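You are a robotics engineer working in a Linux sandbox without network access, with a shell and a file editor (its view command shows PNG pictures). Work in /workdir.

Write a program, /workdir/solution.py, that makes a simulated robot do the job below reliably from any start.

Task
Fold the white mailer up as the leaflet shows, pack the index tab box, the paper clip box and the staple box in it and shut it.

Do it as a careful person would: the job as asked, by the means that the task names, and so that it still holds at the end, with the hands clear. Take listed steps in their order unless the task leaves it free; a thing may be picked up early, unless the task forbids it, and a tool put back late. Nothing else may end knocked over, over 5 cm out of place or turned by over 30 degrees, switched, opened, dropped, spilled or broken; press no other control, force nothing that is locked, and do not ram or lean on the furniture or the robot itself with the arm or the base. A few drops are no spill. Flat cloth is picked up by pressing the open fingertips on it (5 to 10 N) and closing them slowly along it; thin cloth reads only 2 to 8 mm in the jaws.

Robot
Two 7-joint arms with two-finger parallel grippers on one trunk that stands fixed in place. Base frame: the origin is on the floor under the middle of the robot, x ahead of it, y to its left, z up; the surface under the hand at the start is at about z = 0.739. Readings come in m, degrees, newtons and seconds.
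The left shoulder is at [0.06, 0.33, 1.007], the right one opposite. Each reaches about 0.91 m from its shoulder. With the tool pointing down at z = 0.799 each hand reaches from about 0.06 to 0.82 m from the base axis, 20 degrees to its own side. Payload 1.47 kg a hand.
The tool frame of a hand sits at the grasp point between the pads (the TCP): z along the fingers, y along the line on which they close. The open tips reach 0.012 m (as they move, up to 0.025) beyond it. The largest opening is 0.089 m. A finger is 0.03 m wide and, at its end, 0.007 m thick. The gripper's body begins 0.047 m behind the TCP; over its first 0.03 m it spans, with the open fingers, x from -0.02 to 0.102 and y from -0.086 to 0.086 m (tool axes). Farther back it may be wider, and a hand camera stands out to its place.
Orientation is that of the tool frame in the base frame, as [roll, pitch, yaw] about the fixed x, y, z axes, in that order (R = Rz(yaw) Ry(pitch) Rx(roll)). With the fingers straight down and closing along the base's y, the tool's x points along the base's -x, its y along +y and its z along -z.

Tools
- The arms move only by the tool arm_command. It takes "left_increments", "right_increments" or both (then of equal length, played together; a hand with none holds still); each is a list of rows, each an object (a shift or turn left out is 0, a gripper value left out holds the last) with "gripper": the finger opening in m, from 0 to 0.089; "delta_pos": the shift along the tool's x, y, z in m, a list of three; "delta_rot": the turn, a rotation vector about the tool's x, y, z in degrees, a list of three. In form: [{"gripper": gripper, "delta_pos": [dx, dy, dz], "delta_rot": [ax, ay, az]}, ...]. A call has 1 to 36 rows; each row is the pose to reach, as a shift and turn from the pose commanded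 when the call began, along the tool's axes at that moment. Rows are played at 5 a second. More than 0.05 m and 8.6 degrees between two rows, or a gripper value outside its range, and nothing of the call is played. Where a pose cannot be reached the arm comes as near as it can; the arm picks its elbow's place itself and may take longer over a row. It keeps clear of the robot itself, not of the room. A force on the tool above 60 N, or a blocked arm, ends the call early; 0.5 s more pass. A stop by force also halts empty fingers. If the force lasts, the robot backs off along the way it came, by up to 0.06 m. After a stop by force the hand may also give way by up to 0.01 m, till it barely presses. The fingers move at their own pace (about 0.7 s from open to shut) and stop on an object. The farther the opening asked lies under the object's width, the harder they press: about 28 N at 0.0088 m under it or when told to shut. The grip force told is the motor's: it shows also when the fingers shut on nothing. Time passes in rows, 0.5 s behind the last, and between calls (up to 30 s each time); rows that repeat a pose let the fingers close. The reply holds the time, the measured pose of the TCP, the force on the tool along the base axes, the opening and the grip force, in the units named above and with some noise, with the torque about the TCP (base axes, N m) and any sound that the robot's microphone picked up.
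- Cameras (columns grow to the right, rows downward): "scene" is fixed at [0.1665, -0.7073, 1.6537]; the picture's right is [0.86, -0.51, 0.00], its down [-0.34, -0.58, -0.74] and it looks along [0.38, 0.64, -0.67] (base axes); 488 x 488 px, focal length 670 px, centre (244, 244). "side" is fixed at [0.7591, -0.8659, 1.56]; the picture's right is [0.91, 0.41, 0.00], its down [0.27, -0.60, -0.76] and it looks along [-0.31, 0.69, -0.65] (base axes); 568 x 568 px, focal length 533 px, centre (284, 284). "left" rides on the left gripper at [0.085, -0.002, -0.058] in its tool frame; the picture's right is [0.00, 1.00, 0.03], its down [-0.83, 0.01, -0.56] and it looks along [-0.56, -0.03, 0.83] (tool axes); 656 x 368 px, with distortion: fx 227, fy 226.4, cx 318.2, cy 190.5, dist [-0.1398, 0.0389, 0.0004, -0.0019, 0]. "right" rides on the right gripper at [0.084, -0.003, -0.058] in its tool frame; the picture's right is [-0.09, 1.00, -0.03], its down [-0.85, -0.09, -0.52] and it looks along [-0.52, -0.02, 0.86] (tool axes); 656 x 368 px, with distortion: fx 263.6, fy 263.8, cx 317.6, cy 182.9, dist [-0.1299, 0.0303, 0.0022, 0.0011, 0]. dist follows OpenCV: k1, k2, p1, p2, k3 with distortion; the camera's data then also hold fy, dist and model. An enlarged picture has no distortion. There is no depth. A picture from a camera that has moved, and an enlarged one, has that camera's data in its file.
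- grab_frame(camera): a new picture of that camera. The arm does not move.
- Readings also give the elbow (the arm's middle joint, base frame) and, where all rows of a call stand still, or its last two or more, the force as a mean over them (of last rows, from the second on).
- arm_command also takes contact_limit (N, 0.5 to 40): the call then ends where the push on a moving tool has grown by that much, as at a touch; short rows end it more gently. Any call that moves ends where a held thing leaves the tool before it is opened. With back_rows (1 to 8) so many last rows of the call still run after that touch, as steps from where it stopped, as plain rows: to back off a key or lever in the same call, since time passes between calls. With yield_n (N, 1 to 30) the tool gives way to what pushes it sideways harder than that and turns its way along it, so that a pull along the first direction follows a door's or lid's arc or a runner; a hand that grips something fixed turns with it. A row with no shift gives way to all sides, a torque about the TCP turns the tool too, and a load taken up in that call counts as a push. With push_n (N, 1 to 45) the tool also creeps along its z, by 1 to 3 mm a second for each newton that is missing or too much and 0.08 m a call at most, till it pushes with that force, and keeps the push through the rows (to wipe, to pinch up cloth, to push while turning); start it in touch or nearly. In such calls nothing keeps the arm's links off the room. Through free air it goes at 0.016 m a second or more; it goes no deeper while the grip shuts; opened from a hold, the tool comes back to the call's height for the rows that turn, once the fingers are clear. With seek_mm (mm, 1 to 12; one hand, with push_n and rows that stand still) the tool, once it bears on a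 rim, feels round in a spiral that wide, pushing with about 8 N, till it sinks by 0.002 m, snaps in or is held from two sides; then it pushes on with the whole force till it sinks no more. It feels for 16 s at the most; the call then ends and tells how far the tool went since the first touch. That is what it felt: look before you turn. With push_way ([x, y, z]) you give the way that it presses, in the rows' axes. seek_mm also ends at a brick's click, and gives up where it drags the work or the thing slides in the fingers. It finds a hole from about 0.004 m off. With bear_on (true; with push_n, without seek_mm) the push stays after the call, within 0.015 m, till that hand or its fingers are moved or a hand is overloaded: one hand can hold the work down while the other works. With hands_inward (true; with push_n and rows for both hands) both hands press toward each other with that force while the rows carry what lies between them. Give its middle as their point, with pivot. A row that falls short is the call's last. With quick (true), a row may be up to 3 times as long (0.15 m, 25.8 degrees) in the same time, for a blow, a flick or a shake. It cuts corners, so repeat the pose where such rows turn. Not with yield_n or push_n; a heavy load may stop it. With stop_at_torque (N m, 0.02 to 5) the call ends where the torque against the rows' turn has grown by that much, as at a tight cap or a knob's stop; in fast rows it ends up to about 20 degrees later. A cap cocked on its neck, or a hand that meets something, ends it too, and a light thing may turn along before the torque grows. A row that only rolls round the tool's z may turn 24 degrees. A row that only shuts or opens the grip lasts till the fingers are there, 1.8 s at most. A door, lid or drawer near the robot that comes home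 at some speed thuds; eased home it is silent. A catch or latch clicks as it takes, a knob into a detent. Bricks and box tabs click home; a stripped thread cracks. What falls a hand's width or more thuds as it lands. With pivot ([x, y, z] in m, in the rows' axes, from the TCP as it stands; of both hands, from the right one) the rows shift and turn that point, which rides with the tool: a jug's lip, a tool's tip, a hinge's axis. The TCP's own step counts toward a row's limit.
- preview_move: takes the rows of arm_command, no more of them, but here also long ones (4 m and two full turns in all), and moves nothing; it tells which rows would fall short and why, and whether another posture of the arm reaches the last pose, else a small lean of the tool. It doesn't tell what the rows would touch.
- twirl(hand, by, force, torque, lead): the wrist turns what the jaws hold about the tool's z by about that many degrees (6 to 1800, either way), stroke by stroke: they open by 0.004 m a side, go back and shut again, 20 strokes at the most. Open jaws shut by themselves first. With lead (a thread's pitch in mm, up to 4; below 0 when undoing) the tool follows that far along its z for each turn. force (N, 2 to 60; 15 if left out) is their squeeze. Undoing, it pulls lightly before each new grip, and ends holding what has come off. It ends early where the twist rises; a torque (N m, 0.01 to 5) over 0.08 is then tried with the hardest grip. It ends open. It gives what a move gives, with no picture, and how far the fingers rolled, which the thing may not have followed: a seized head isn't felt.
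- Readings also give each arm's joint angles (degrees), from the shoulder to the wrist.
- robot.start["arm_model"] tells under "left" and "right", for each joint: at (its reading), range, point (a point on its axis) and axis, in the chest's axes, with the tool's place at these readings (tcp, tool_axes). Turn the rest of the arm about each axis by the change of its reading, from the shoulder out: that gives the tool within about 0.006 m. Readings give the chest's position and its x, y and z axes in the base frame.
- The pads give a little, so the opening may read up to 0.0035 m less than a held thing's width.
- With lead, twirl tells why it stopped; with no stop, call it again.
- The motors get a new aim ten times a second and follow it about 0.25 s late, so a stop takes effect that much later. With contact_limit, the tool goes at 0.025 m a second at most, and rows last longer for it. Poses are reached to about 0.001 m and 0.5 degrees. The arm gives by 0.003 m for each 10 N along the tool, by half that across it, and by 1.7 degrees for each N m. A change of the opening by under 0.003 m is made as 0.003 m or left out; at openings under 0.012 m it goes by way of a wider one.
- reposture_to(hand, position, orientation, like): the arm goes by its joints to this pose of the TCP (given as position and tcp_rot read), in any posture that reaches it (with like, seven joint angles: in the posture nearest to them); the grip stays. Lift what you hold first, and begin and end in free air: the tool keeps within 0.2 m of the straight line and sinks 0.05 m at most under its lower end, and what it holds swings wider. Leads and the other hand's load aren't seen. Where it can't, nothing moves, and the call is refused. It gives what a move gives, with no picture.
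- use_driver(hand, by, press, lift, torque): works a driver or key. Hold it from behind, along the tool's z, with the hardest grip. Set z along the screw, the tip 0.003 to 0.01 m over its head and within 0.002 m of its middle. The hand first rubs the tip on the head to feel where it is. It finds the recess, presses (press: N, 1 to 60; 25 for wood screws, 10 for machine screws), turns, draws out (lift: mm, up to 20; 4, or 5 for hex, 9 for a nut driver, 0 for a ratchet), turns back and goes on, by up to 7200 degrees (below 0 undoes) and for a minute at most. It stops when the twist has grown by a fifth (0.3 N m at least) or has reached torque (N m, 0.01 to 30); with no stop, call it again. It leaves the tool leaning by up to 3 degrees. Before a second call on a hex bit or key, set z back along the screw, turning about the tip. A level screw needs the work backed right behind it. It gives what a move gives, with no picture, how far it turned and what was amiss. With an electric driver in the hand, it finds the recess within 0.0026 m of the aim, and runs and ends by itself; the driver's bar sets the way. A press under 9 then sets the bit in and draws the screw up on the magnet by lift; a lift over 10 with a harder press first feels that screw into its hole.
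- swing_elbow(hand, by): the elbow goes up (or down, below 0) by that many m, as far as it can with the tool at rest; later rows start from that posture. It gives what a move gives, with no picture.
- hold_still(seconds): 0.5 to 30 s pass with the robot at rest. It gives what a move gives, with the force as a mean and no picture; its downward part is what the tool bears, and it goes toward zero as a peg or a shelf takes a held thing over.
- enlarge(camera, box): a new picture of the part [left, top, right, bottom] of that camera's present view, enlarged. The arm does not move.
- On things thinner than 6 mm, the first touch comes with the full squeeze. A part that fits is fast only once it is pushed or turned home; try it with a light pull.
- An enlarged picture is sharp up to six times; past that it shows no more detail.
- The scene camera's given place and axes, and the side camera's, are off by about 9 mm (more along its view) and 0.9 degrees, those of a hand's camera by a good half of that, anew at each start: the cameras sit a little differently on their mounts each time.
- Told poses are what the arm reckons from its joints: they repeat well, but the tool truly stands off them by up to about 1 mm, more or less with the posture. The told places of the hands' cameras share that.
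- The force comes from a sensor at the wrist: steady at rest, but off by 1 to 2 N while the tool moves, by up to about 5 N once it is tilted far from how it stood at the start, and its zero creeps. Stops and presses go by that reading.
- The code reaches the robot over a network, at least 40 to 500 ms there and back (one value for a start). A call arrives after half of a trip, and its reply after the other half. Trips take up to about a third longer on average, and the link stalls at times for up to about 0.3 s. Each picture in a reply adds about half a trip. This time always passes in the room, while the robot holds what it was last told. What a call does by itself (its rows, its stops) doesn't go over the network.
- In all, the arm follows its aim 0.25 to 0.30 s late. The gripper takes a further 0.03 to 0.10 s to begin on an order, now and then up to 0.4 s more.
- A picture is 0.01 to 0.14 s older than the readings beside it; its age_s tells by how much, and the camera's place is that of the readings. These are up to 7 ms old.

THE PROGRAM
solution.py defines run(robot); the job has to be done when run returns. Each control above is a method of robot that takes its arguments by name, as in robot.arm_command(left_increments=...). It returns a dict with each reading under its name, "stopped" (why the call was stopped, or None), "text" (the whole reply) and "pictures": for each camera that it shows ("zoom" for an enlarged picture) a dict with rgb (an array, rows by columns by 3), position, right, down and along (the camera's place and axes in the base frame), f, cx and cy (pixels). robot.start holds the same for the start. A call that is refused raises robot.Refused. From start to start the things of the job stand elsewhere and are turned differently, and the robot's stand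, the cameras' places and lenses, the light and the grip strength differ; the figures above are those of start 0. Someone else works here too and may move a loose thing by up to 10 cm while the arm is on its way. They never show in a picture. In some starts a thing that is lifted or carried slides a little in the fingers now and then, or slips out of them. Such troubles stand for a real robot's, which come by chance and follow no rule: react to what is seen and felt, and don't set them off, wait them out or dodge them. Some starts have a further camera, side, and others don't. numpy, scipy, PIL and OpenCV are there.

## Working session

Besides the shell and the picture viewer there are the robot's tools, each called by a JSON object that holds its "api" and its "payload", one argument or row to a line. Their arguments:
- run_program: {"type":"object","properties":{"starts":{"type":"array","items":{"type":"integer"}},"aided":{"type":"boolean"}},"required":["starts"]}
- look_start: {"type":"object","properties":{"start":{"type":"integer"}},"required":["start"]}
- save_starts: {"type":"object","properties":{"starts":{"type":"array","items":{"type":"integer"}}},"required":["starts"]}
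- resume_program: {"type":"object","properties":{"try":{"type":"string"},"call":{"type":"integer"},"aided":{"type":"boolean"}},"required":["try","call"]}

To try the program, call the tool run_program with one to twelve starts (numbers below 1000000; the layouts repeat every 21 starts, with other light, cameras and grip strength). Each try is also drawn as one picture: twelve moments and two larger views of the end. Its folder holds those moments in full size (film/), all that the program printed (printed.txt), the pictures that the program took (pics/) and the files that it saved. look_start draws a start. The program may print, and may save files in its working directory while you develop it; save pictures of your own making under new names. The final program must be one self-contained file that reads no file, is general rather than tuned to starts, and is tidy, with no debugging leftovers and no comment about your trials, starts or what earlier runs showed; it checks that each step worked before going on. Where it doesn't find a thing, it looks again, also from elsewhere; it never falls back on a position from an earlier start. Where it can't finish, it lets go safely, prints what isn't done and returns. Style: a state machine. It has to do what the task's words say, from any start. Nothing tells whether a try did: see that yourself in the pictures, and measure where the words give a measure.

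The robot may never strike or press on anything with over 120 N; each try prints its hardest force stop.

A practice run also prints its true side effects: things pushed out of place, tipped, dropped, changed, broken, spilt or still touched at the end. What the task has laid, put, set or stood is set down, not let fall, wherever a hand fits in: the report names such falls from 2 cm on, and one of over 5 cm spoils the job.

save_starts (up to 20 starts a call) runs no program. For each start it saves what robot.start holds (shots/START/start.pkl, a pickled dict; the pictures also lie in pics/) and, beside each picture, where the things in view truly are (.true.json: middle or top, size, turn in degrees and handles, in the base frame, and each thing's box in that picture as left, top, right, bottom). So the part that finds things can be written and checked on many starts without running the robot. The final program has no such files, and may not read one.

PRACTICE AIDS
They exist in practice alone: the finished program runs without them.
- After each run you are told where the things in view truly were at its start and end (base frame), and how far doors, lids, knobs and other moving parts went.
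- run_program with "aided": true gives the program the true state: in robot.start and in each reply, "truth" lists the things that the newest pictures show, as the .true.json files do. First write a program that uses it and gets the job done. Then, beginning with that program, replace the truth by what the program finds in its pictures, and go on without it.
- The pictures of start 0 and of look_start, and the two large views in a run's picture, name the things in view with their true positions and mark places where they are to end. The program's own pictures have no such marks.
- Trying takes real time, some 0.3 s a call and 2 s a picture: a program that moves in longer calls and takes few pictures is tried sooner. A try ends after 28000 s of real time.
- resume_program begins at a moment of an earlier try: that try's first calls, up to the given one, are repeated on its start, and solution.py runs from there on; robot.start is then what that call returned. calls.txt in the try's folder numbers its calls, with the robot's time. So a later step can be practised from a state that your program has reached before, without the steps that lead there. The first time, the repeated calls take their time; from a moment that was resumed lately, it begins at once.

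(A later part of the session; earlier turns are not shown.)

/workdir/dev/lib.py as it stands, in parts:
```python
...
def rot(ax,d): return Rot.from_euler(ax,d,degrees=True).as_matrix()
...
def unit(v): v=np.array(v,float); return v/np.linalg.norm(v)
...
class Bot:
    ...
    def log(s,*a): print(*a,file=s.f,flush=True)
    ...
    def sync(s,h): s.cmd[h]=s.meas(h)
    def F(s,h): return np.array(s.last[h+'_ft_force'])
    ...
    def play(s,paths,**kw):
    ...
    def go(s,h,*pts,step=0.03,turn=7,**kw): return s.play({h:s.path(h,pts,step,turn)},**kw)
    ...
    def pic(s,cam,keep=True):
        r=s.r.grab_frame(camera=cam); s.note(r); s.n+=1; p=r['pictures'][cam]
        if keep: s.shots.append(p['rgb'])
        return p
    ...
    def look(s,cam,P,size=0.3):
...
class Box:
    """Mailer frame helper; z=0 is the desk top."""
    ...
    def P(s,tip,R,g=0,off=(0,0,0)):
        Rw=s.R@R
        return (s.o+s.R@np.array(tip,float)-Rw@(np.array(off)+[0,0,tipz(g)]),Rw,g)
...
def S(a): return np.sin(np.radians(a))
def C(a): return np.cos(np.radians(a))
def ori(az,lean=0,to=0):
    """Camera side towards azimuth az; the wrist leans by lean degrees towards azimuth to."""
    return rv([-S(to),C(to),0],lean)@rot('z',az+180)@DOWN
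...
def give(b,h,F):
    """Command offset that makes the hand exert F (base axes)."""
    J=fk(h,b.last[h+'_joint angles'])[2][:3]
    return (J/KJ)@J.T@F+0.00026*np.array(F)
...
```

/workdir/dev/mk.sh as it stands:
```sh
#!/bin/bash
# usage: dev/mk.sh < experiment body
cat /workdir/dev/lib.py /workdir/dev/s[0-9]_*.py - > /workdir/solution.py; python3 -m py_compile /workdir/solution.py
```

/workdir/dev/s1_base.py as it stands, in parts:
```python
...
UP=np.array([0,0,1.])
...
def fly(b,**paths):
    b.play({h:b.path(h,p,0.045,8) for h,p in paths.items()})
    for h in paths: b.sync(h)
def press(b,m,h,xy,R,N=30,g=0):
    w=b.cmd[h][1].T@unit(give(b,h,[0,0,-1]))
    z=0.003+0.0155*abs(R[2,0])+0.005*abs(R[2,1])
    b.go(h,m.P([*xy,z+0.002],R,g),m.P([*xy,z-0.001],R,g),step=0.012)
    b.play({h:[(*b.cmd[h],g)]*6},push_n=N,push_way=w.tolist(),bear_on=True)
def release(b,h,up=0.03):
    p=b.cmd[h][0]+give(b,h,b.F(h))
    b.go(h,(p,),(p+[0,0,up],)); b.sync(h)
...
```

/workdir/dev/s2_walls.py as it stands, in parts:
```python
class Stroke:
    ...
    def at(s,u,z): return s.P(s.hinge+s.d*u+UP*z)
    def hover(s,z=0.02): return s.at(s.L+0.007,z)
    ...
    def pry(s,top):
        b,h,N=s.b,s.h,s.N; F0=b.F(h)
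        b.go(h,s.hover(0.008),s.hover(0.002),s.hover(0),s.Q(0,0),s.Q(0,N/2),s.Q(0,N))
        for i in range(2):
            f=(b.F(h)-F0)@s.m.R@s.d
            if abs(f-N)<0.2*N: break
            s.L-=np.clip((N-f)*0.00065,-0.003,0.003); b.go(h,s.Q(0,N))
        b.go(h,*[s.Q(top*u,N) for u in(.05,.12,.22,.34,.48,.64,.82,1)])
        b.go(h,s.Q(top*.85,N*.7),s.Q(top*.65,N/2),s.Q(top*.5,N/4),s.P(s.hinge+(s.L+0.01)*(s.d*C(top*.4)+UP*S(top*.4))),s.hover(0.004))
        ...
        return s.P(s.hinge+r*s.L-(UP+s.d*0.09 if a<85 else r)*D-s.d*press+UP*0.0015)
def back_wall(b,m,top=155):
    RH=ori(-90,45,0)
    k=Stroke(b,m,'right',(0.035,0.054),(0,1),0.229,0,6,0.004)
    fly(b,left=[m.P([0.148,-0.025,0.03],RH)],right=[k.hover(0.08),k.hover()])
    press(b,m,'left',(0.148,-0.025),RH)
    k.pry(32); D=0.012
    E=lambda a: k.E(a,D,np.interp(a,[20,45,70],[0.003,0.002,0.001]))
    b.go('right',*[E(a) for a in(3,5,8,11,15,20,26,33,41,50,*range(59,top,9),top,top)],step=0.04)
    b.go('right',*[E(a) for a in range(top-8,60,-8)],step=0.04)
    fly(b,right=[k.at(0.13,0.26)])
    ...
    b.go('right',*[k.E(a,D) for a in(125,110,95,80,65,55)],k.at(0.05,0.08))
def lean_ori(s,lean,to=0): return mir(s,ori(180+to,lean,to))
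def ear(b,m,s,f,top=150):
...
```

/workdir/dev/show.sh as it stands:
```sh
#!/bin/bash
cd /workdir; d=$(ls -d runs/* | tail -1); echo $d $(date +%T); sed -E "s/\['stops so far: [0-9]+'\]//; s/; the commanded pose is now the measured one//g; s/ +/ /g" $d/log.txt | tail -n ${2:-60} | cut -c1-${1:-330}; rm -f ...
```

```bash
cd /workdir; dev/show.sh 300 40; cat dev/arm.py dev/geo.py; ls runs/024_start16 runs/024_start16/pics; ls start0/pics; ls /tmp/*.png
```

```text
runs/024_start16 17:09:56
#2 t=71.8 R(-151.2 -90.0 24.4) e(-0.2 -1.1 -0.6) F(-0.6 1.3 -0.2) | bw=61 fw=69 lfe=-1 l=15 rfe=-1 rwt=1
#3 t=74.9 R(-64.4 -30.9 19.5) e(0.1 -0.6 0.6) F(-1.0 1.0 0.3) | bw=61 fw=67 lfe=143 l=15 rfe=-1
#4 t=76.6 R(-140.4 0.2 50.9) e(-0.2 -0.4 0.8) F(-0.4 1.5 -0.1) | bw=61 fw=63 lfe=73 l=15 rfe=-1
#5 t=78.9 R(-150.8 90.0 24.9) e(0.0 -0.8 -0.2) F(-0.7 1.4 -0.1) | bw=61 fw=63 l=15 rfe=-1
#6 t=82.8 R(-64.2 30.1 19.0) e(0.6 -0.3 0.2) F(-0.3 1.0 0.5) | bw=63 fw=63 lbe=140 lfe=73 l=14 rfe=-1
#7 t=84.6 R(-139.3 0.2 50.1) e(-0.2 0.8 0.2) F(-0.7 1.3 -0.1) | bw=59 fw=63 lbe=74 lfe=73 l=14 rfe=-1
#8 t=85.5 R(-135.2 -0.5 30.4) e(0.5 -0.1 0.4) F(-0.6 1.2 -0.2) | bw=59 fw=63 lbe=74 lfe=73 l=14 rfe=-1
#9 t=86.8 R(-135.0 0.8 14.2) e(-0.7 -0.0 0.3) F(-2.5 0.2 2.1) | bw=59 fw=63 lbe=74 lfe=73 l=14 rfe=-1
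#10 t=88.7 R(-134.9 0.8 13.7) e(-0.8 -0.0 -0.3) F(-3.1 0.3 21.3) | bw=59 fw=63 lbe=74 lfe=73 l=14 rfe=-1
#11 t=90.0 L(19.7 22.2 31.3) e(-7.2 3.2 -21.0) F(-0.2 0.3 -0.1) | bw=59 fw=63 lbe=74 lfe=73 l=14
#12 t=92.5 L(179.4 -1.4 80.3) e(1.4 -0.6 0.2) F(-0.1 0.2 0.0) | lbe=74 lfe=73 rfe=-1 rwt=1
#13 t=96.9 L(150.7 -89.6 24.5) e(-0.3 0.6 -0.4) F(0.0 0.4 0.0) | lbe=74 lfe=73 rfe=-1 rwt=1
#14 t=100.0 L(63.4 -30.2 18.5) e(-0.7 -0.4 -0.4) F(-0.2 0.8 0.2) | fw=69 lbe=74 lfe=73 rfe=144 rwt=1
#15 t=101.7 L(140.2 0.9 50.1) e(-0.9 0.2 0.0) F(0.3 0.2 -0.1) | lbe=74 lfe=73 rfe=73 rwt=1
#16 t=103.2 L(150.4 90.2 24.8) e(-0.2 0.5 -0.3) F(-0.1 0.3 0.1) | lbe=74 lfe=73 rwt=1
#17 t=106.3 L(63.5 31.4 18.1) e(-0.4 -0.4 -0.7) F(0.4 1.0 0.4) | bw=63 lbe=74 lfe=73 rbe=145 rfe=73 rlw=1 rwt=1
#18 t=108.0 L(139.7 0.4 49.6) e(-0.3 -0.4 -0.3) F(0.3 0.4 -0.1) | lbe=74 lfe=73 rbe=74 rfe=73 rlw=1 rwt=1
 pic 0 lbe=74 lfe=73 rbe=74 rfe=73 rlw=1 rwt=1
#21 t=112.6 L(97.8 -14.8 89.3) e(-0.2 -0.3 -0.7) F(0.2 0.5 -0.2) o39.9 | fw=64 lbe=74 lfe=73 rbe=74 rfe=73 rlw=1 rwt=1
#22 t=114.1 L(97.0 3.3 25.0) e(-0.4 -0.9 -0.0) F(0.2 0.2 0.0) o39.9 | lbe=74 lfe=73 rbe=74 rfe=73 rlw=1 rwt=1
#23 t=115.4 L(92.7 1.9 25.6) e(1.1 1.1 0.9) F(2.2 1.9 0.9) o3.2 | fw=64 lbe=74 lfe=73 rbe=88 rfe=73 rwt=1
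#24 t=116.9 L(90.8 -5.0 14.3) e(7.7 -0.3 10.6) F(7.7 0.7 12.3) o2.7 | fw=64 lbe=74 lfe=73 rbe=90 rfe=71 rlw=1 rwt=1
#25 t=118.8 L(91.2 -1.1 5.1) e(3.8 0.2 1.4) F(4.7 1.3 18.6) o2.7 | fw=62 lbe=74 lfe=73 rbe=90 rfe=66 rlw=1 rwt=1
 pic 1 fw=62 lbe=74 lfe=73 rbe=90 rfe=66 rlw=1 rwt=1
#29 t=120.8 R(-133.5 1.9 43.1) e(-1.3 -1.9 -10.4) F(-0.6 1.1 -0.3) | fw=62 lbe=74 lfe=73 rbe=90 rfe=66 rwt=1
#30 t=125.9 R(-51.1 -44.3 155.9) e(-0.7 -1.1 0.9) F(0.0 0.1 0.2) | bw=86 fw=62 l=14 rbe=90 rfe=66 rlw=1 rwt=1 tf=1
#31 t=128.0 R(-50.2 108.5 125.7) e(1.3 -0.3 0.7) F(3.5 0.8 0.4) | bw=86 fw=62 l=-42 rbe=90 rfe=66 rlw=1 rwt=1
#32 t=130.9 R(-197.6 -20.1 119.9) e(0.1 2.4 -0.1) F(0.2 0.1 0.1) | bw=86 fw=62 lfe=73 rbe=90 rfe=66 rlw=1 rwt=1
 pic 3 bw=86 fw=62 lfe=73 rbe=90 rfe=66 rlw=1 rwt=1
import numpy as np, pickle
from scipy.spatial.transform import Rotation as Rot
AM=pickle.load(open('/workdir/shots/12/start.pkl','rb'))['arm_model']
def rodr(a,t):
    K=np.array([[0,-a[2],a[1]],[a[2],0,-a[0]],[-a[1],a[0],0]]); return np.eye(3)+np.sin(t)*K+(1-np.cos(t))*K@K
def fk(h,q):
    M=AM[h]; R=np.eye(3); t=np.array([0,0,1.007]); P=[];A=[]
    for p,a,q0,qq in zip(M['point'],M['axis'],M['at'],q):
        p=np.array(p);a=np.array(a)/np.linalg.norm(a); P.append(R@p+t);A.append(R@a)
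        r=rodr(a,np.radians(qq-q0)); t=t+R@(p-r@p); R=R@r
    p=R@np.array(M['tcp'])+t; Rt=R@np.array(M['tool_axes']).T
    P=np.array(P);A=np.array(A)
    return p,Rt,np.vstack([np.cross(A,p-P).T,A.T]),P
import numpy as np, cv2
def proj(c,P):
    d=np.asarray(P)-c['position']; z=d@c['along']; x=(d@c['right'])/z; y=(d@c['down'])/z
    if c.get('dist') is not None:
        k1,k2,p1,p2,k3=c['dist']; r=x*x+y*y; k=1+r*(k1+r*(k2+r*k3))
        x,y=x*k+2*p1*x*y+p2*(r+2*x*x),y*k+p1*(r+2*y*y)+2*p2*x*y
    return np.stack([c['cx']+c['f']*x,c['cy']+c.get('fy',c['f'])*y],-1)
def rect(c,o,ex,ey,xr,yr,res):
    X,Y=np.meshgrid(np.arange(xr[0],xr[1],res),np.arange(yr[1],yr[0],-res))
    uv=(proj(c,np.array(o)+X[...,None]*np.array(ex)+Y[...,None]*np.array(ey))-0.5).astype(np.float32)
    return cv2.remap(c['rgb'],uv[...,0],uv[...,1],cv2.INTER_CUBIC)
def grid(im,xr,yr,res,step=0.01,lab=2):
    im=im.copy(); o=im.copy()
    for i in range(int(np.ceil(xr[0]/step)),int(xr[1]/step)+1):
        u=int(round((i*step-xr[0])/res)); cv2.line(o,(u,0),(u,im.shape[0]),(255,0,0) if i%5==0 else (0,0,255),1)
    for i in range(int(np.ceil(yr[0]/step)),int(yr[1]/step)+1):
        v=int(round((yr[1]-i*step)/res)); cv2.line(o,(0,v),(im.shape[1],v),(255,0,0) if i%5==0 else (0,0,255),1)
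    im=cv2.addWeighted(im,0.75,o,0.25,0)
    for i in range(int(np.ceil(xr[0]/step)),int(xr[1]/step)+1):
        if i%lab==0: cv2.putText(im,str(int(round(i*step*1000))),(int((i*step-xr[0])/res)-8,12),0,0.35,(255,255,0),1)
    for i in range(int(np.ceil(yr[0]/step)),int(yr[1]/step)+1):
        if i%lab==0: cv2.putText(im,str(int(round(i*step*1000))),(0,int((yr[1]-i*step)/res)+4),0,0.35,(255,255,0),1)
    return im
runs/024_start16:
calls.txt
film
film.png
log.txt
pics
printed.txt
rec.pkl
sheet.png
solution.py

runs/024_start16/pics:
040_scene.json
040_scene.png
063_side.json
063_side.png
064_zoom.json
064_zoom.png
072_scene.json
072_scene.png
073_zoom.json
073_zoom.png
074_left.json
074_left.png
080_zoom.json
080_zoom.png
000_left.json
000_left.png
000_right.json
000_right.png
000_scene.json
000_scene.png
000_side.json
000_side.png
/tmp/m.png
```

View /tmp/m.png

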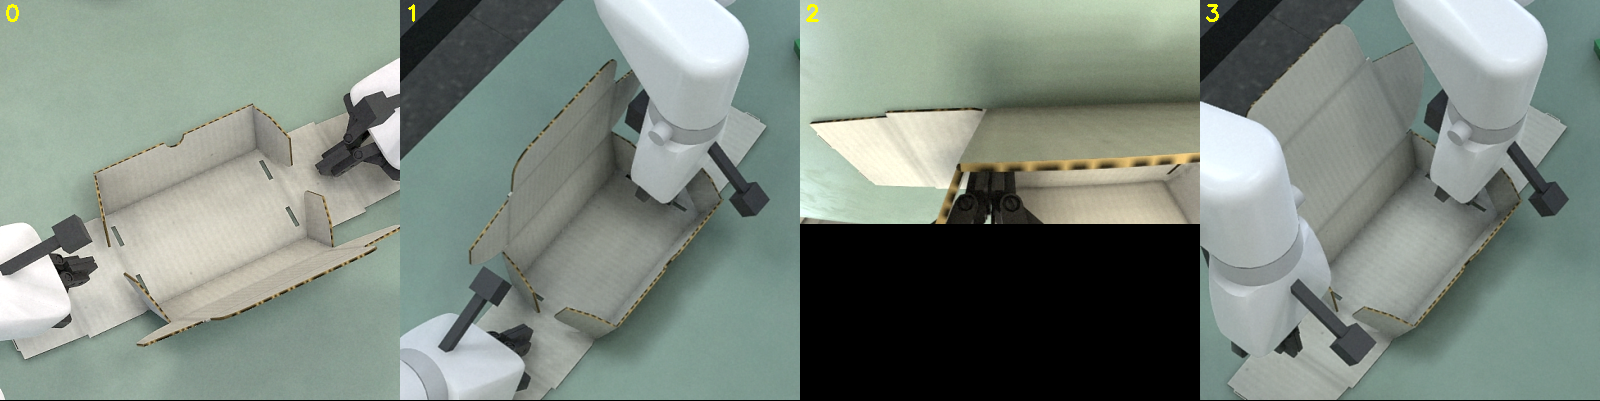

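```bash
cd /workdir
cat >> dev/s2_walls.py <<'EOF'
def sweep(b,m,h,hinge,d,L,az,keys,N):
    hinge=np.array([*hinge,0.0015]); d=np.array([*d,0.]); to=np.degrees(np.arctan2(d[1],d[0]))
    def Q(a,D,lean,press=0):
        R=ori(az,lean,to); r=d*C(a)+UP*S(a); ax=d*S(lean)+UP*C(lean); side=d*C(lean)-UP*S(lean)
        return m.P(hinge+r*L-(ax if a<90-lean else r)*D+side*(0.0055-press)+0.0015*(d*S(a)-UP*C(a)),R)
    a0,D0,l0,_=keys[0]
    fly(b,**{h:[Q(a0,D0-0.06,l0,-0.015),Q(a0,D0,l0,-0.012)]})
    b.go(h,*[Q(*k) for k in keys],step=0.04)
    w=b.cmd[h][1].T@unit(give(b,h,m.R@(-UP-0.4*d)))
    b.play({h:[(*b.cmd[h],0)]*7},push_n=N,push_way=w.tolist())
    return Q
def long_walls(b,m,N=22):
    RH=ori(-90,35,0); k=Stroke(b,m,'right',(-0.04,-0.054),(0,-1),0.065,180,12)
    fly(b,left=[m.P([0.0,0.022,0.03],RH)],right=[k.hover(0.08),k.hover()])
    press(b,m,'left',(0.0,0.022),RH)
    k.pry(48)
    release(b,'left')
    RH=ori(-90,45,0); k2=Stroke(b,m,'right',(0.02,0.054),(0,1),0.229,180,6,0.004)
    fly(b,left=[m.P([0.148,0,0.04],RH),m.P([0.148,0,0.03],RH)],right=[k.hover(0.07),k2.hover(0.07),k2.hover()])
    press(b,m,'left',(0.148,0),RH)
    k2.pry(32)
    Q=sweep(b,m,'right',(0.0,0.054),(0,1),0.229,180,[(a,0.015,8,np.interp(a,[20,70],[0.003,0.001])) for a in(5,8,11,15,20,26,33,41,50,60,70,80,90)]+[(100,.02,14,0),(110,.03,20,0),(120,.06,20,0),(126,.1,20,0),(130,.14,16,0),(135,.175,10,0),(146,.178,5,0)],N)
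    b.look('side',m.o+[0,0,0.05],0.36)
    b.go('right',Q(150,.178,5),Q(135,.175,10),Q(130,.14,16),Q(126,.1,20),Q(120,.06,20),Q(110,.03,20),Q(100,.02,14),Q(90,.015,8),Q(80,.015,8),Q(80,-.02,8))
    fly(b,right=[m.P([0,-0.05,0.25],ori(180)),m.P([0,-0.135,0.12],ori(180))])
    Q=sweep(b,m,'right',(-0.03,-0.054),(0,-1),0.065,180,[(a,0.012,8,0.002) for a in np.linspace(14,146,12)],N)
    b.look('side',m.o+[0,0,0.05],0.36)
    b.go('right',*[Q(a,.012,8) for a in(150,130,110,95,80,70)],Q(70,-.03,8))
    b.look('side',m.o+[0,0,0.05],0.36)
EOF
dev/mk.sh <<'EOF'
def ex(b):
    b.pic('scene',False); m=Box(b); b.g['right']=b.g['left']=0.06
    long_walls(b,m)
EOF
```

```text
(no output)
```

{"api": "resume_program", "payload": {
  "try": "019_start16",
  "call": 5,
  "aided": true
}}

```text
start 16: the program ran to its end; ended at 71 s after 27 calls; force stops 0; side effects: starter box right side is still touched; starter box right roll is still touched; picture: runs/025_start16/film.png
truly, at the start (base frame, m): white mailer middle [0.547, 0.064, 0.747], turned 75.0 degrees; index tab box middle [0.861, -0.062, 0.754], turned -39.0 degrees; white mailer inside top [0.543, 0.065, 0.749], turned 75.0 degrees; paper clip box middle [0.587, 0.354, 0.754], turned 56.0 degrees; staple box middle [0.793, -0.363, 0.754], turned -168.0 degrees; white mailer right outer wall middle [0.58, 0.185, 0.747], turned to -0.0 degrees (shut 90.0, open 0.0); white mailer right wall top middle [0.59, 0.22, 0.747], turned to 0.0 degrees (shut 90.0, open 0.0); white mailer right back ear middle [0.495, 0.196, 0.747], turned to 0.0 degrees (shut 90.0, open 0.0); white mailer right inner wall middle [0.599, 0.254, 0.747], turned to 0.0 degrees (shut 90.0, open 0.0); white mailer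 right front ear middle [0.659, 0.151, 0.747], turned to -0.0 degrees (shut 90.0, open 0.0); white mailer right lid wing middle [0.409, 0.211, 0.747], turned to 0.0 degrees (shut 90.0, open 0.0); white mailer back wall middle [0.463, 0.087, 0.747], turned to -0.0 degrees (shut 90.0, open 0.0); white mailer front wall middle [0.63, 0.041, 0.747], turned to 0.0 degrees (shut 90.0, open 0.0); white mailer left inner wall middle [0.495, -0.126, 0.747], turned to 0.0 degrees (shut 90.0, open 0.0); white mailer lid middle [0.381, 0.109, 0.747], turned to -0.0 degrees (shut 90.0, open 0.0); white mailer left wall top middle [0.504, -0.092, 0.747], turned to 0.0 degrees (shut 90.0, open 0.0)
truly, at the end (base frame, m): white mailer middle [0.538, 0.0, 0.747], turned 88.0 degrees; index tab box middle [0.861, -0.062, 0.754], turned -39.0 degrees; white mailer inside top [0.534, 0.0, 0.749], turned 88.0 degrees; paper clip box middle [0.587, 0.354, 0.754], turned 56.0 degrees; staple box middle [0.793, -0.363, 0.754], turned -168.0 degrees; white mailer right wall top middle [0.542, 0.162, 0.747], turned to -0.1 degrees (shut 90.0, open 0.0); white mailer right inner wall middle [0.543, 0.197, 0.747], turned to 0.2 degrees (shut 90.0, open 0.0); white mailer right outer wall middle [0.541, 0.126, 0.747], turned to -0.0 degrees (shut 90.0, open 0.0); white mailer front wall middle [0.597, -0.001, 0.779], turned to 81.0 degrees (shut 90.0, open 0.0); white mailer right front ear middle [0.605, 0.112, 0.777], turned to -12.1 degrees (shut 90.0, open 0.0); white mailer right back ear middle [0.456, 0.116, 0.748], turned to 1.0 degrees (shut 90.0, open 0.0); white mailer left front ear middle [0.599, -0.115, 0.777], turned to -12.1 degrees (shut 90.0, open 0.0); white mailer left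 outer wall middle [0.535, -0.126, 0.747], turned to 0.0 degrees (shut 90.0, open 0.0); white mailer left wall top middle [0.534, -0.161, 0.747], turned to 0.0 degrees (shut 90.0, open 0.0); white mailer right lid wing middle [0.37, 0.111, 0.752], turned to 0.0 degrees (shut 90.0, open 0.0); white mailer back wall middle [0.451, 0.003, 0.747], turned to -0.0 degrees (shut 90.0, open 0.0)
truly, parts that move: white mailer right outer wall turns from 90 (shut) to 0 (open) degrees: -0 at the start, -0.7 to -0 on the way, -0 at the end; white mailer right wall top turns from 90 (shut) to 0 (open) degrees: 0 at the start, -0.1 to 0.7 on the way, -0.1 at the end; white mailer right back ear turns from 90 (shut) to 0 (open) degrees: 0 at the start, 0 to 1 on the way, 1 at the end; white mailer right inner wall turns from 90 (shut) to 0 (open) degrees: 0 at the start, 0 to 0.2 on the way, 0.2 at the end; white mailer right front ear turns from 90 (shut) to 0 (open) degrees: -0 at the start, -28.4 to -0 on the way, -12.1 at the end; white mailer right lid wing turns from 90 (shut) to 0 (open) degrees: 0 at the start, 0 to 0 on the way, 0 at the end; white mailer back wall turns from 90 (shut) to 0 (open) degrees: -0 at the start, -0.7 to 12.8 on the way, -0 at the end; white mailer front wall turns from 90 (shut) to 0 (open) degrees: 0 at the start, 0 to 149.4 on the way, 81 at the end
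```

```bash
cd /workdir; dev/show.sh 260 40
```

```text
runs/025_start16 17:13:15
#2 t=19.9 L(0.1 21.6 30.8) e(0.4 0.1 0.8) F(0.0 0.2 0.0) R(-40.3 -95.6 23.0) e(-0.6 -0.2 0.4) F(0.2 0.3 0.2) o60.0 | 
#3 t=21.2 L(-0.3 21.7 5.3) e(0.3 -0.3 0.4) F(-0.4 0.6 1.5) | 
#4 t=23.1 L(-0.2 21.7 3.8) e(-0.2 0.1 -1.3) F(0.4 -2.0 32.8) | 
#5 t=25.0 R(-39.8 -87.0 3.6) e(6.6 -2.1 3.3) F(11.7 0.0 0.1) o62.4 | fw=1
#6 t=27.4 R(-40.1 -66.0 49.5) e(7.2 -1.2 6.8) F(10.2 1.2 5.2) o62.4 | fw=47
#7 t=29.1 R(-39.7 -96.3 7.2) e(0.2 0.2 0.6) F(0.1 0.3 0.3) o60.0 | fw=20
#8 t=30.4 L(-2.3 22.1 31.7) e(-6.5 3.6 -21.3) F(0.1 -0.1 0.0) | fw=20
#9 t=33.9 L(148.0 0.0 29.9) e(-0.1 -0.0 -0.1) F(0.1 0.2 -0.1) R(19.9 260.4 23.5) e(-0.2 -0.1 0.9) F(0.2 0.0 0.2) o60.0 | fw=20
#10 t=35.3 L(148.0 -0.7 6.3) e(0.7 0.1 0.6) F(0.9 -0.3 1.5) | fw=20
#11 t=37.2 L(148.1 -0.4 6.2) e(0.2 0.3 0.4) F(-2.1 -0.3 33.4) | fw=20
#12 t=39.1 R(20.5 252.4 2.6) e(-3.6 0.5 -0.9) F(-5.7 -0.6 1.5) o61.2 | fw=20
#13 t=41.4 R(20.0 213.5 120.0) e(-2.7 0.6 -0.7) F(-4.3 -0.5 1.8) o60.9 | bw=13 fw=20 l=24 tf=7
#14 t=44.2 R(20.8 259.9 6.9) e(0.3 0.8 0.3) F(0.1 0.1 0.5) o60.0 | fw=20 l=4 tf=1
#15 t=45.7 R(1.3 297.5 3.1) e(0.1 1.2 0.4) F(0.2 0.3 0.3) | fw=20 l=4 tf=1
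#16 t=50.9 R(-0.9 17.6 31.1) e(0.4 -0.9 0.3) F(0.1 -0.1 0.3) | bw=-1 fw=20 l=5 rbe=1 row=-1 rwt=1
#17 t=53.0 R(-12.5 15.6 2.5) e(1.9 -12.7 -28.3) F(-6.8 0.5 16.5) | fw=20 l=5 rbe=1
 pic 0 fw=20 l=5 rbe=1
#20 t=57.8 R(-3.2 102.5 236.0) e(0.8 -3.0 -9.8) F(0.3 0.0 0.2) | fw=20 l=5 rbe=1
#21 t=60.2 R(-3.1 -134.8 108.8) e(-0.2 -2.9 -11.2) F(0.0 -0.2 -0.4) | fw=20 l=5 rbe=1
#22 t=62.6 R(-29.9 -134.8 2.6) e(1.7 0.0 1.2) F(0.2 0.1 0.0) | fw=20 rbe=1
#23 t=65.8 R(-30.6 -19.0 37.6) e(4.3 -0.8 5.7) F(5.9 -0.8 4.7) | fw=139 lfe=-4 rbe=1 rfe=-4
#24 t=67.8 R(-30.5 -12.8 29.3) e(-2.2 -0.6 -2.5) F(8.0 -1.0 15.8) | fw=149 lfe=-27 rbe=1 rfe=-27
 pic 1 fw=149 lfe=-28 rbe=1 rfe=-28
#26 t=71.2 R(-29.9 -78.2 74.4) e(-8.5 0.5 -16.7) F(0.1 0.2 0.0) | fw=81 lfe=-12 rbe=1 rfe=-12
 pic 2 fw=81 lfe=-12 rbe=1 rfe=-12
```

View /tmp/m.png

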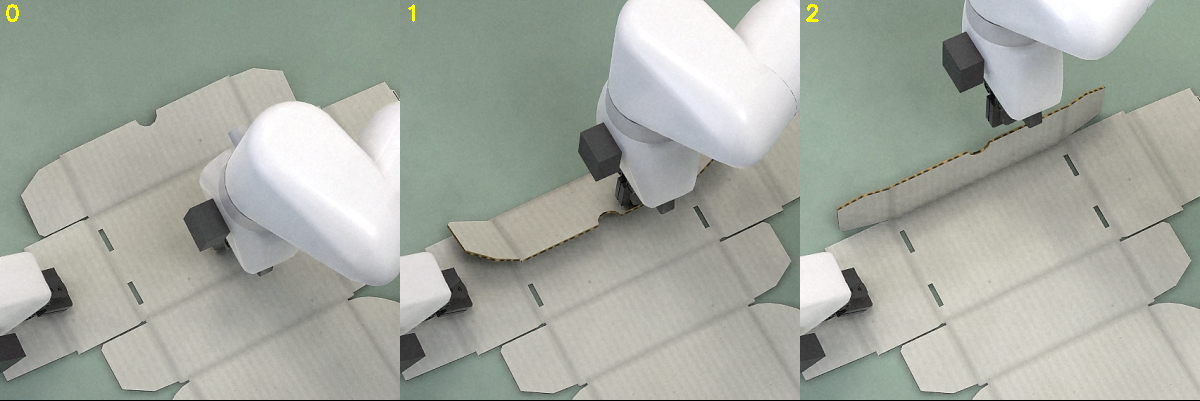

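```bash
cd /workdir
python3 - <<'EOF'
s=open('dev/s2_walls.py').read()
i=s.index('def sweep(')
j=s.index('def back_wall'); k=s.index('def lean_ori')
s=s[:j]+s[k:i]+'''def sweep(b,m,h,y0,f,L,keys,N):
    hinge=np.array([0,y0,0.0015]); d=np.array([0,f,0.])
    def Q(a,x,D,lean,out=0,press=0):
        R=rot('x',-f*lean)@ori(180,out,0); r=d*C(a)+UP*S(a); ax=d*S(lean)+UP*C(lean); side=d*C(lean)-UP*S(lean)
        return m.P(hinge+[x,0,0]+r*L-(ax if a<90-lean else r)*D+side*(0.0055-press)+0.0015*(d*S(a)-UP*C(a)),R)
    a0,x0,D0,l0,o0,_=keys[0]
    fly(b,**{h:[Q(a0,x0,D0-0.05,l0,o0,-0.015),Q(a0,x0,D0-0.003,l0,o0,-0.012)]})
    b.go(h,*[Q(*k) for k in keys],step=0.04)
    w=b.cmd[h][1].T@unit(give(b,h,m.R@(-UP-0.4*d)))
    b.play({h:[(*b.cmd[h],0)]*7},push_n=N,push_way=w.tolist())
    b.cmd[h]=(b.cmd[h][0]-give(b,h,b.F(h)),b.cmd[h][1])
    return Q
def long_walls(b,m,N=24):
    RH=ori(-90,35,0); k=Stroke(b,m,'right',(-0.04,-0.054),(0,-1),0.065,180,12)
    fly(b,left=[m.P([0.0,0.022,0.03],RH)],right=[k.hover(0.08),k.hover()])
    press(b,m,'left',(0.0,0.022),RH)
    k.pry(48)
    release(b,'left')
    RH=ori(-90,45,0); k2=Stroke(b,m,'right',(0.104,0.054),(0,1),0.155,160,5,0.0005)
    fly(b,left=[m.P([0.148,0,0.04],RH),m.P([0.148,0,0.03],RH)],right=[k.hover(0.07),k2.hover(0.07),k2.hover()])
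    press(b,m,'left',(0.148,0),RH)
    k2.pry(45)
    Q=sweep(b,m,'right',0.054,1,0.157,[(a,0.112,0.018,25,10,0) for a in(12,18,26,35,45,55,65,77,89,101)]+[(112,.105,.025,25,5,0),(122,.075,.04,22,0,0),(129,.045,.07,17,0,0),(135,.02,.103,10,0,0),(146,.02,.106,5,0,0)],N)
    b.look('side',m.o+[0,0,0.05],0.36)
    b.go('right',Q(150,.02,.106,5),Q(135,.02,.103,10),Q(129,.045,.07,17),Q(122,.075,.04,22),Q(112,.105,.025,25,5),*[Q(a,.112,.018,25,10) for a in(100,88,76,70)],Q(70,.112,-.1,15,0))
    b.sync('right')
    fly(b,right=[m.P([0.05,-0.05,0.25],ori(180)),m.P([0,-0.135,0.12],ori(180))])
    Q=sweep(b,m,'right',-0.054,-1,0.065,[(a,-.03,0.012,8,0,0.002) for a in np.linspace(14,146,12)],N)
    b.go('right',*[Q(a,-.03,.012,8) for a in(150,130,110,95,80,70)],Q(70,-.03,-.03,8)); b.sync('right')
    b.look('side',m.o+[0,0,0.05],0.36)
'''
open('dev/s2_walls.py','w').write(s)
EOF
dev/mk.sh <<'EOF'
def ex(b):
    b.pic('scene',False); m=Box(b); b.g['right']=b.g['left']=0.06
    long_walls(b,m)
EOF
```

```text
(no output)
```

{"api": "resume_program", "payload": {
  "try": "019_start16",
  "call": 5,
  "aided": true
}}

```text
start 16: the program ran to its end; ended at 69 s after 26 calls; force stops 0; side effects: starter box right side is still touched; starter box right roll is still touched; picture: runs/026_start16/film.png
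truly, at the start (base frame, m): white mailer middle [0.547, 0.064, 0.747], turned 75.0 degrees; index tab box middle [0.861, -0.062, 0.754], turned -39.0 degrees; white mailer inside top [0.543, 0.065, 0.749], turned 75.0 degrees; paper clip box middle [0.587, 0.354, 0.754], turned 56.0 degrees; staple box middle [0.793, -0.363, 0.754], turned -168.0 degrees; white mailer right outer wall middle [0.58, 0.185, 0.747], turned to -0.0 degrees (shut 90.0, open 0.0); white mailer right wall top middle [0.59, 0.22, 0.747], turned to 0.0 degrees (shut 90.0, open 0.0); white mailer right back ear middle [0.495, 0.196, 0.747], turned to 0.0 degrees (shut 90.0, open 0.0); white mailer right inner wall middle [0.599, 0.254, 0.747], turned to 0.0 degrees (shut 90.0, open 0.0); white mailer right front ear middle [0.659, 0.151, 0.747], turned to -0.0 degrees (shut 90.0, open 0.0); white mailer right lid wing middle [0.409, 0.211, 0.747], turned to 0.0 degrees (shut 90.0, open 0.0); white mailer back wall middle [0.463, 0.087, 0.747], turned to -0.0 degrees (shut 90.0, open 0.0); white mailer front wall middle [0.63, 0.041, 0.747], turned to 0.0 degrees (shut 90.0, open 0.0); white mailer left inner wall middle [0.495, -0.126, 0.747], turned to 0.0 degrees (shut 90.0, open 0.0); white mailer lid middle [0.381, 0.109, 0.747], turned to -0.0 degrees (shut 90.0, open 0.0); white mailer left wall top middle [0.504, -0.092, 0.747], turned to 0.0 degrees (shut 90.0, open 0.0)
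truly, at the end (base frame, m): white mailer middle [0.536, -0.001, 0.747], turned 88.0 degrees; index tab box middle [0.861, -0.062, 0.754], turned -39.0 degrees; white mailer inside top [0.532, 0.0, 0.749], turned 88.0 degrees; paper clip box middle [0.587, 0.354, 0.754], turned 56.0 degrees; staple box middle [0.793, -0.363, 0.754], turned -168.0 degrees; white mailer right wall top middle [0.542, 0.161, 0.747], turned to 0.1 degrees (shut 90.0, open 0.0); white mailer right inner wall middle [0.543, 0.196, 0.747], turned to 0.1 degrees (shut 90.0, open 0.0); white mailer right outer wall middle [0.541, 0.125, 0.747], turned to -0.0 degrees (shut 90.0, open 0.0); white mailer right front ear middle [0.604, 0.11, 0.777], turned to -9.7 degrees (shut 90.0, open 0.0); white mailer front wall middle [0.596, -0.003, 0.779], turned to 79.2 degrees (shut 90.0, open 0.0); white mailer right back ear middle [0.455, 0.116, 0.747], turned to 0.1 degrees (shut 90.0, open 0.0); white mailer left front ear middle [0.595, -0.116, 0.777], turned to -9.7 degrees (shut 90.0, open 0.0); white mailer left outer wall middle [0.531, -0.126, 0.747], turned to 0.0 degrees (shut 90.0, open 0.0); white mailer right lid wing middle [0.368, 0.112, 0.747], turned to 0.2 degrees (shut 90.0, open 0.0); white mailer back wall middle [0.449, 0.003, 0.747], turned to -0.0 degrees (shut 90.0, open 0.0); white mailer left wall top middle [0.529, -0.162, 0.747], turned to 0.0 degrees (shut 90.0, open 0.0)
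truly, parts that move: white mailer right outer wall turns from 90 (shut) to 0 (open) degrees: -0 at the start, -0 to -0 on the way, -0 at the end; white mailer right wall top turns from 90 (shut) to 0 (open) degrees: 0 at the start, 0 to 0.1 on the way, 0.1 at the end; white mailer right back ear turns from 90 (shut) to 0 (open) degrees: 0 at the start, 0 to 0.1 on the way, 0.1 at the end; white mailer right inner wall turns from 90 (shut) to 0 (open) degrees: 0 at the start, 0 to 0.1 on the way, 0.1 at the end; white mailer right front ear turns from 90 (shut) to 0 (open) degrees: -0 at the start, -25.6 to -0 on the way, -9.7 at the end; white mailer right lid wing turns from 90 (shut) to 0 (open) degrees: 0 at the start, 0 to 0.2 on the way, 0.2 at the end; white mailer back wall turns from 90 (shut) to 0 (open) degrees: -0 at the start, -0 to -0 on the way, -0 at the end; white mailer front wall turns from 90 (shut) to 0 (open) degrees: 0 at the start, 0 to 148.3 on the way, 79.2 at the end
```

```bash
cd /workdir; dev/show.sh 260 19
```

```text
runs/026_start16 17:15:59
#7 t=29.9 R(-39.5 -95.6 7.9) e(-0.5 0.4 1.3) F(0.2 0.2 0.0) o60.0 | fw=20
#8 t=31.2 L(-1.9 21.8 31.5) e(-6.4 3.9 -21.3) F(-0.1 0.2 -0.2) | fw=20
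#9 t=34.3 L(147.8 0.1 30.6) e(-0.1 -0.2 0.7) F(0.1 0.1 -0.1) R(94.9 187.3 23.3) e(0.7 1.1 0.8) F(0.1 0.4 0.1) o60.0 | fw=20
#10 t=35.6 L(147.4 -0.4 6.3) e(0.3 -0.5 0.7) F(-1.3 0.6 2.9) | fw=20
#11 t=37.5 L(147.4 -0.2 6.3) e(-0.1 -0.4 0.5) F(-3.0 0.3 33.3) | fw=20
#12 t=39.4 R(93.9 179.6 5.6) e(-2.9 0.7 2.2) F(-4.8 -0.2 4.0) o61.2 | fw=20
#13 t=41.7 R(92.3 132.1 110.8) e(-0.9 -0.3 1.0) F(0.2 0.1 0.1) o60.0 | fw=20
#14 t=43.7 R(93.2 188.0 7.3) e(-0.2 -0.5 0.8) F(0.2 0.0 0.1) o60.0 | fw=20
#15 t=45.6 R(112.0 217.2 12.8) e(0.1 0.0 1.1) F(0.0 0.1 0.9) | fw=20
#16 t=50.1 R(19.8 18.9 30.1) e(-0.8 -0.2 -0.7) F(0.3 0.2 0.3) | fw=20
#17 t=52.2 R(8.6 16.7 2.4) e(1.0 -11.6 -28.4) F(-8.5 -0.6 19.2) | fw=20
 pic 0 fw=20
#20 t=57.0 R(112.5 142.0 241.9) e(-1.7 0.8 -1.8) F(0.2 0.2 0.6) | fw=20
#21 t=59.7 R(0.9 -135.8 118.6) e(0.9 0.8 -1.4) F(0.2 -0.2 -0.4) | fw=20
#22 t=61.4 R(-30.3 -132.7 4.7) e(-0.8 -0.1 0.3) F(0.2 0.1 -0.3) | fw=20
#23 t=64.5 R(-30.1 -19.2 36.6) e(4.5 -0.3 4.7) F(4.2 -0.6 4.7) | fw=138 lfe=-2 rfe=-3
#24 t=66.6 R(-29.8 -13.2 27.6) e(-1.8 0.0 -4.2) F(7.5 -0.8 17.2) | fw=148 lfe=-26 rfe=-26
#25 t=69.0 R(-29.8 -87.2 86.6) e(0.5 0.4 -4.5) F(0.1 0.1 0.0) | fw=79 lfe=-10 rfe=-10
 pic 1 fw=79 lfe=-10 rfe=-10
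```

View /tmp/m.png

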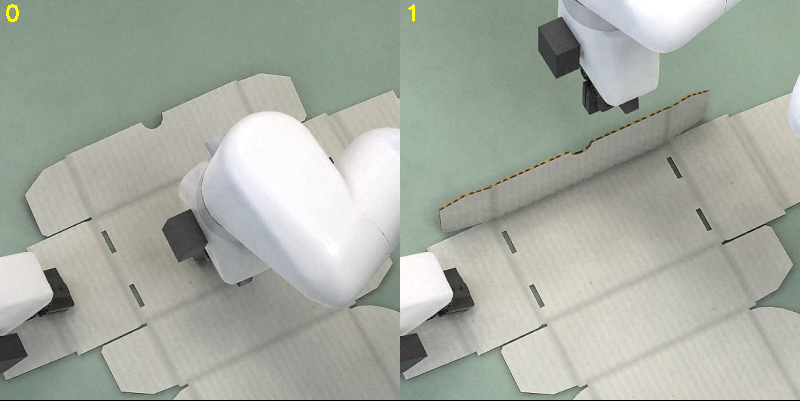

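```bash
cd /workdir; dev/mk.sh <<'EOF'
def ex(b):
    b.pic('scene',False); m=Box(b); b.g['right']=0.06; b.log(b.T['white mailer']['centre'],b.T['white mailer']['yaw'])
    for x in(0.104,0.125):
        k=Stroke(b,m,'right',(x,0.054),(0,1),0.155,160,5,0.0005)
        fly(b,right=[k.at(0.18,0.02)])
        b.go('right',k.at(0.18,0.005),k.at(0.18,0.0005)); 
        for u in(.17,.165,.16,.155,.15,.145):
            b.go('right',k.at(u,0.0005))
            if abs(b.F('right')[0])>3: break
        b.log('u',u); b.look('scene',m.o+m.R@[0.1,0.2,0],0.15)
        b.go('right',k.at(0.18,0.0005),k.at(0.18,0.02))
EOF
```

```text
(no output)
```

{"api": "resume_program", "payload": {
  "try": "026_start16",
  "call": 16,
  "aided": true
}}

```text
start 16: the program ran to its end; ended at 55 s after 21 calls; force stops 0; side effects: starter box right side is still touched; starter box right roll is still touched; picture: runs/027_start16/film.png
truly, at the start (base frame, m): white mailer middle [0.547, 0.064, 0.747], turned 75.0 degrees; index tab box middle [0.861, -0.062, 0.754], turned -39.0 degrees; white mailer inside top [0.543, 0.065, 0.749], turned 75.0 degrees; paper clip box middle [0.587, 0.354, 0.754], turned 56.0 degrees; staple box middle [0.793, -0.363, 0.754], turned -168.0 degrees; white mailer right outer wall middle [0.58, 0.185, 0.747], turned to -0.0 degrees (shut 90.0, open 0.0); white mailer right wall top middle [0.59, 0.22, 0.747], turned to 0.0 degrees (shut 90.0, open 0.0); white mailer right back ear middle [0.495, 0.196, 0.747], turned to 0.0 degrees (shut 90.0, open 0.0); white mailer right inner wall middle [0.599, 0.254, 0.747], turned to 0.0 degrees (shut 90.0, open 0.0); white mailer right front ear middle [0.659, 0.151, 0.747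], turned to -0.0 degrees (shut 90.0, open 0.0); white mailer right lid wing middle [0.409, 0.211, 0.747], turned to 0.0 degrees (shut 90.0, open 0.0); white mailer back wall middle [0.463, 0.087, 0.747], turned to -0.0 degrees (shut 90.0, open 0.0); white mailer front wall middle [0.63, 0.041, 0.747], turned to 0.0 degrees (shut 90.0, open 0.0); white mailer left inner wall middle [0.495, -0.126, 0.747], turned to 0.0 degrees (shut 90.0, open 0.0); white mailer lid middle [0.381, 0.109, 0.747], turned to -0.0 degrees (shut 90.0, open 0.0); white mailer left wall top middle [0.504, -0.092, 0.747], turned to 0.0 degrees (shut 90.0, open 0.0)
truly, at the end (base frame, m): white mailer middle [0.536, -0.001, 0.747], turned 88.0 degrees; index tab box middle [0.861, -0.062, 0.754], turned -39.0 degrees; white mailer inside top [0.532, 0.0, 0.749], turned 88.0 degrees; paper clip box middle [0.587, 0.354, 0.754], turned 56.0 degrees; staple box middle [0.793, -0.363, 0.754], turned -168.0 degrees; white mailer right wall top middle [0.542, 0.161, 0.747], turned to 0.0 degrees (shut 90.0, open 0.0); white mailer right inner wall middle [0.543, 0.196, 0.747], turned to 0.0 degrees (shut 90.0, open 0.0); white mailer right outer wall middle [0.541, 0.125, 0.747], turned to -0.0 degrees (shut 90.0, open 0.0); white mailer right lid wing middle [0.369, 0.111, 0.747], turned to -0.0 degrees (shut 90.0, open 0.0); white mailer right front ear middle [0.623, 0.11, 0.758], turned to 0.0 degrees (shut 90.0, open 0.0); white mailer right back ear middle [0.455, 0.116, 0.747], turned to 0.1 degrees (shut 90.0, open 0.0); white mailer lid middle [0.365, 0.005, 0.747], turned to 0.0 degrees (shut 90.0, open 0.0); white mailer tuck flap middle [0.284, 0.008, 0.747], turned to 0.0 degrees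 (shut 90.0, open 0.0); white mailer back wall middle [0.45, 0.002, 0.747], turned to -0.0 degrees (shut 90.0, open 0.0); white mailer front wall middle [0.621, -0.003, 0.758], turned to 20.4 degrees (shut 90.0, open 0.0); white mailer left lid wing middle [0.361, -0.101, 0.747], turned to 0.0 degrees (shut 90.0, open 0.0)
truly, parts that move: white mailer right outer wall turns from 90 (shut) to 0 (open) degrees: -0 at the start, -0 to -0 on the way, -0 at the end; white mailer right wall top turns from 90 (shut) to 0 (open) degrees: 0 at the start, 0 to 0 on the way, 0 at the end; white mailer right back ear turns from 90 (shut) to 0 (open) degrees: 0 at the start, 0 to 0.1 on the way, 0.1 at the end; white mailer right inner wall turns from 90 (shut) to 0 (open) degrees: 0 at the start, 0 to 0 on the way, 0 at the end; white mailer right front ear turns from 90 (shut) to 0 (open) degrees: -0 at the start, -0 to -0 on the way, 0 at the end; white mailer right lid wing turns from 90 (shut) to 0 (open) degrees: 0 at the start, 0 to 0.2 on the way, -0 at the end; white mailer back wall turns from 90 (shut) to 0 (open) degrees: -0 at the start, -0 to -0 on the way, -0 at the end; white mailer front wall turns from 90 (shut) to 0 (open) degrees: 0 at the start, 0 to 46.7 on the way, 20.4 at the end
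```

```bash
cd /workdir; dev/show.sh 200 30; grep -h wanted runs/019*/log.txt
```

```text
runs/027_start16 17:17:44
[0.536, -0.001, 0.747] 88.0
#2 t=38.6 R(93.3 205.6 22.9) e(0.2 -0.3 0.4) F(0.3 -0.4 0.0) o60.0 | fw=20
#3 t=39.7 R(94.6 206.2 3.3) e(-0.2 0.8 0.3) F(0.1 0.3 0.8) o60.0 | fw=20
#4 t=40.6 R(94.4 195.5 3.2) e(0.5 0.5 0.2) F(0.2 -0.6 1.9) o60.0 | fw=20
#5 t=41.5 R(94.6 191.6 2.9) e(-0.6 0.8 -0.2) F(-1.0 0.6 2.0) o60.4 | fw=20
#6 t=42.4 R(94.1 186.6 3.2) e(-0.6 0.3 0.1) F(-1.3 0.0 2.6) o60.4 | fw=20
#7 t=43.3 R(93.8 180.9 3.0) e(0.1 -0.1 -0.1) F(-1.0 -1.0 2.9) o60.4 | fw=20
#8 t=44.2 R(94.0 180.2 2.8) e(-4.1 0.4 -0.4) F(-5.9 -1.0 4.0) o61.2 | fw=20
u 0.15
 pic 0 fw=20
#11 t=46.0 R(93.5 206.2 21.9) e(-0.3 -0.3 -0.6) F(0.2 0.0 -0.1) o60.0 | fw=20
#12 t=46.9 R(115.1 205.7 21.7) e(0.2 0.3 -0.8) F(0.1 0.2 0.0) o60.0 | fw=20
#13 t=48.2 R(114.9 206.5 3.5) e(-0.4 0.2 0.5) F(0.2 0.0 0.2) o60.0 | fw=20
#14 t=49.1 R(114.3 196.6 3.6) e(-0.5 -0.4 0.6) F(0.2 0.3 0.1) o60.0 | fw=20
#15 t=50.0 R(114.5 191.6 3.2) e(-0.5 -0.2 0.2) F(0.3 0.1 0.2) o60.0 | fw=20
#16 t=50.9 R(114.2 186.9 3.3) e(-0.9 -0.5 0.3) F(0.1 0.3 0.2) o60.0 | fw=20
#17 t=51.8 R(114.1 181.6 3.8) e(-0.6 -0.5 0.8) F(0.2 0.2 0.1) o60.0 | fw=20
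#18 t=52.8 R(114.6 176.1 3.7) e(0.0 -0.1 0.7) F(0.1 0.3 0.0) o60.0 | fw=20
#19 t=53.7 R(115.0 172.5 4.5) e(-1.4 0.3 1.4) F(-1.5 0.6 1.4) o60.4 | fw=20
u 0.145
 pic 1 fw=20
#21 t=55.3 R(114.3 206.3 22.2) e(-0.2 -0.4 -0.3) F(0.2 0.1 0.2) o60.0 | fw=20
[0.537, -0.001, 0.747] 88.0 wanted 90.0
```

View /tmp/m.png

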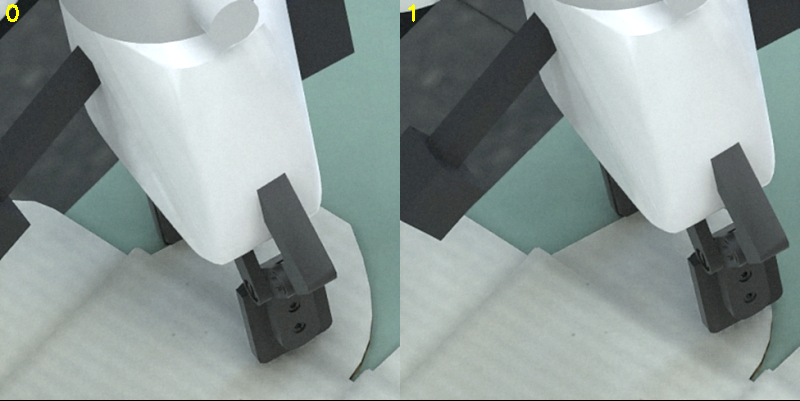

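```bash
cd /workdir
python3 - <<'EOF'
s=open('dev/s2_walls.py').read()
s=s.replace("""        b.go(h,s.hover(0.008),s.hover(0.002),s.hover(0),s.Q(0,0),s.Q(0,N/2),s.Q(0,N))
""","""        b.go(h,s.hover(0.008),s.hover(0.002),s.hover(-0.0003))
        for i in range(6):
            if (b.F(h)-F0)[2]>1.2: break
            s.hinge[2]-=0.0007; b.go(h,s.hover(-0.0003))
        s.hinge[2]-=0.0005
        b.go(h,s.Q(0,0),s.Q(0,N/2),s.Q(0,N))
""")
open('dev/s2_walls.py','w').write(s)
EOF
dev/mk.sh <<'EOF'
def ex(b):
    b.pic('scene',False); m=Box(b); b.g['right']=b.g['left']=0.06
    long_walls(b,m)
EOF
```

```text
(no output)
```

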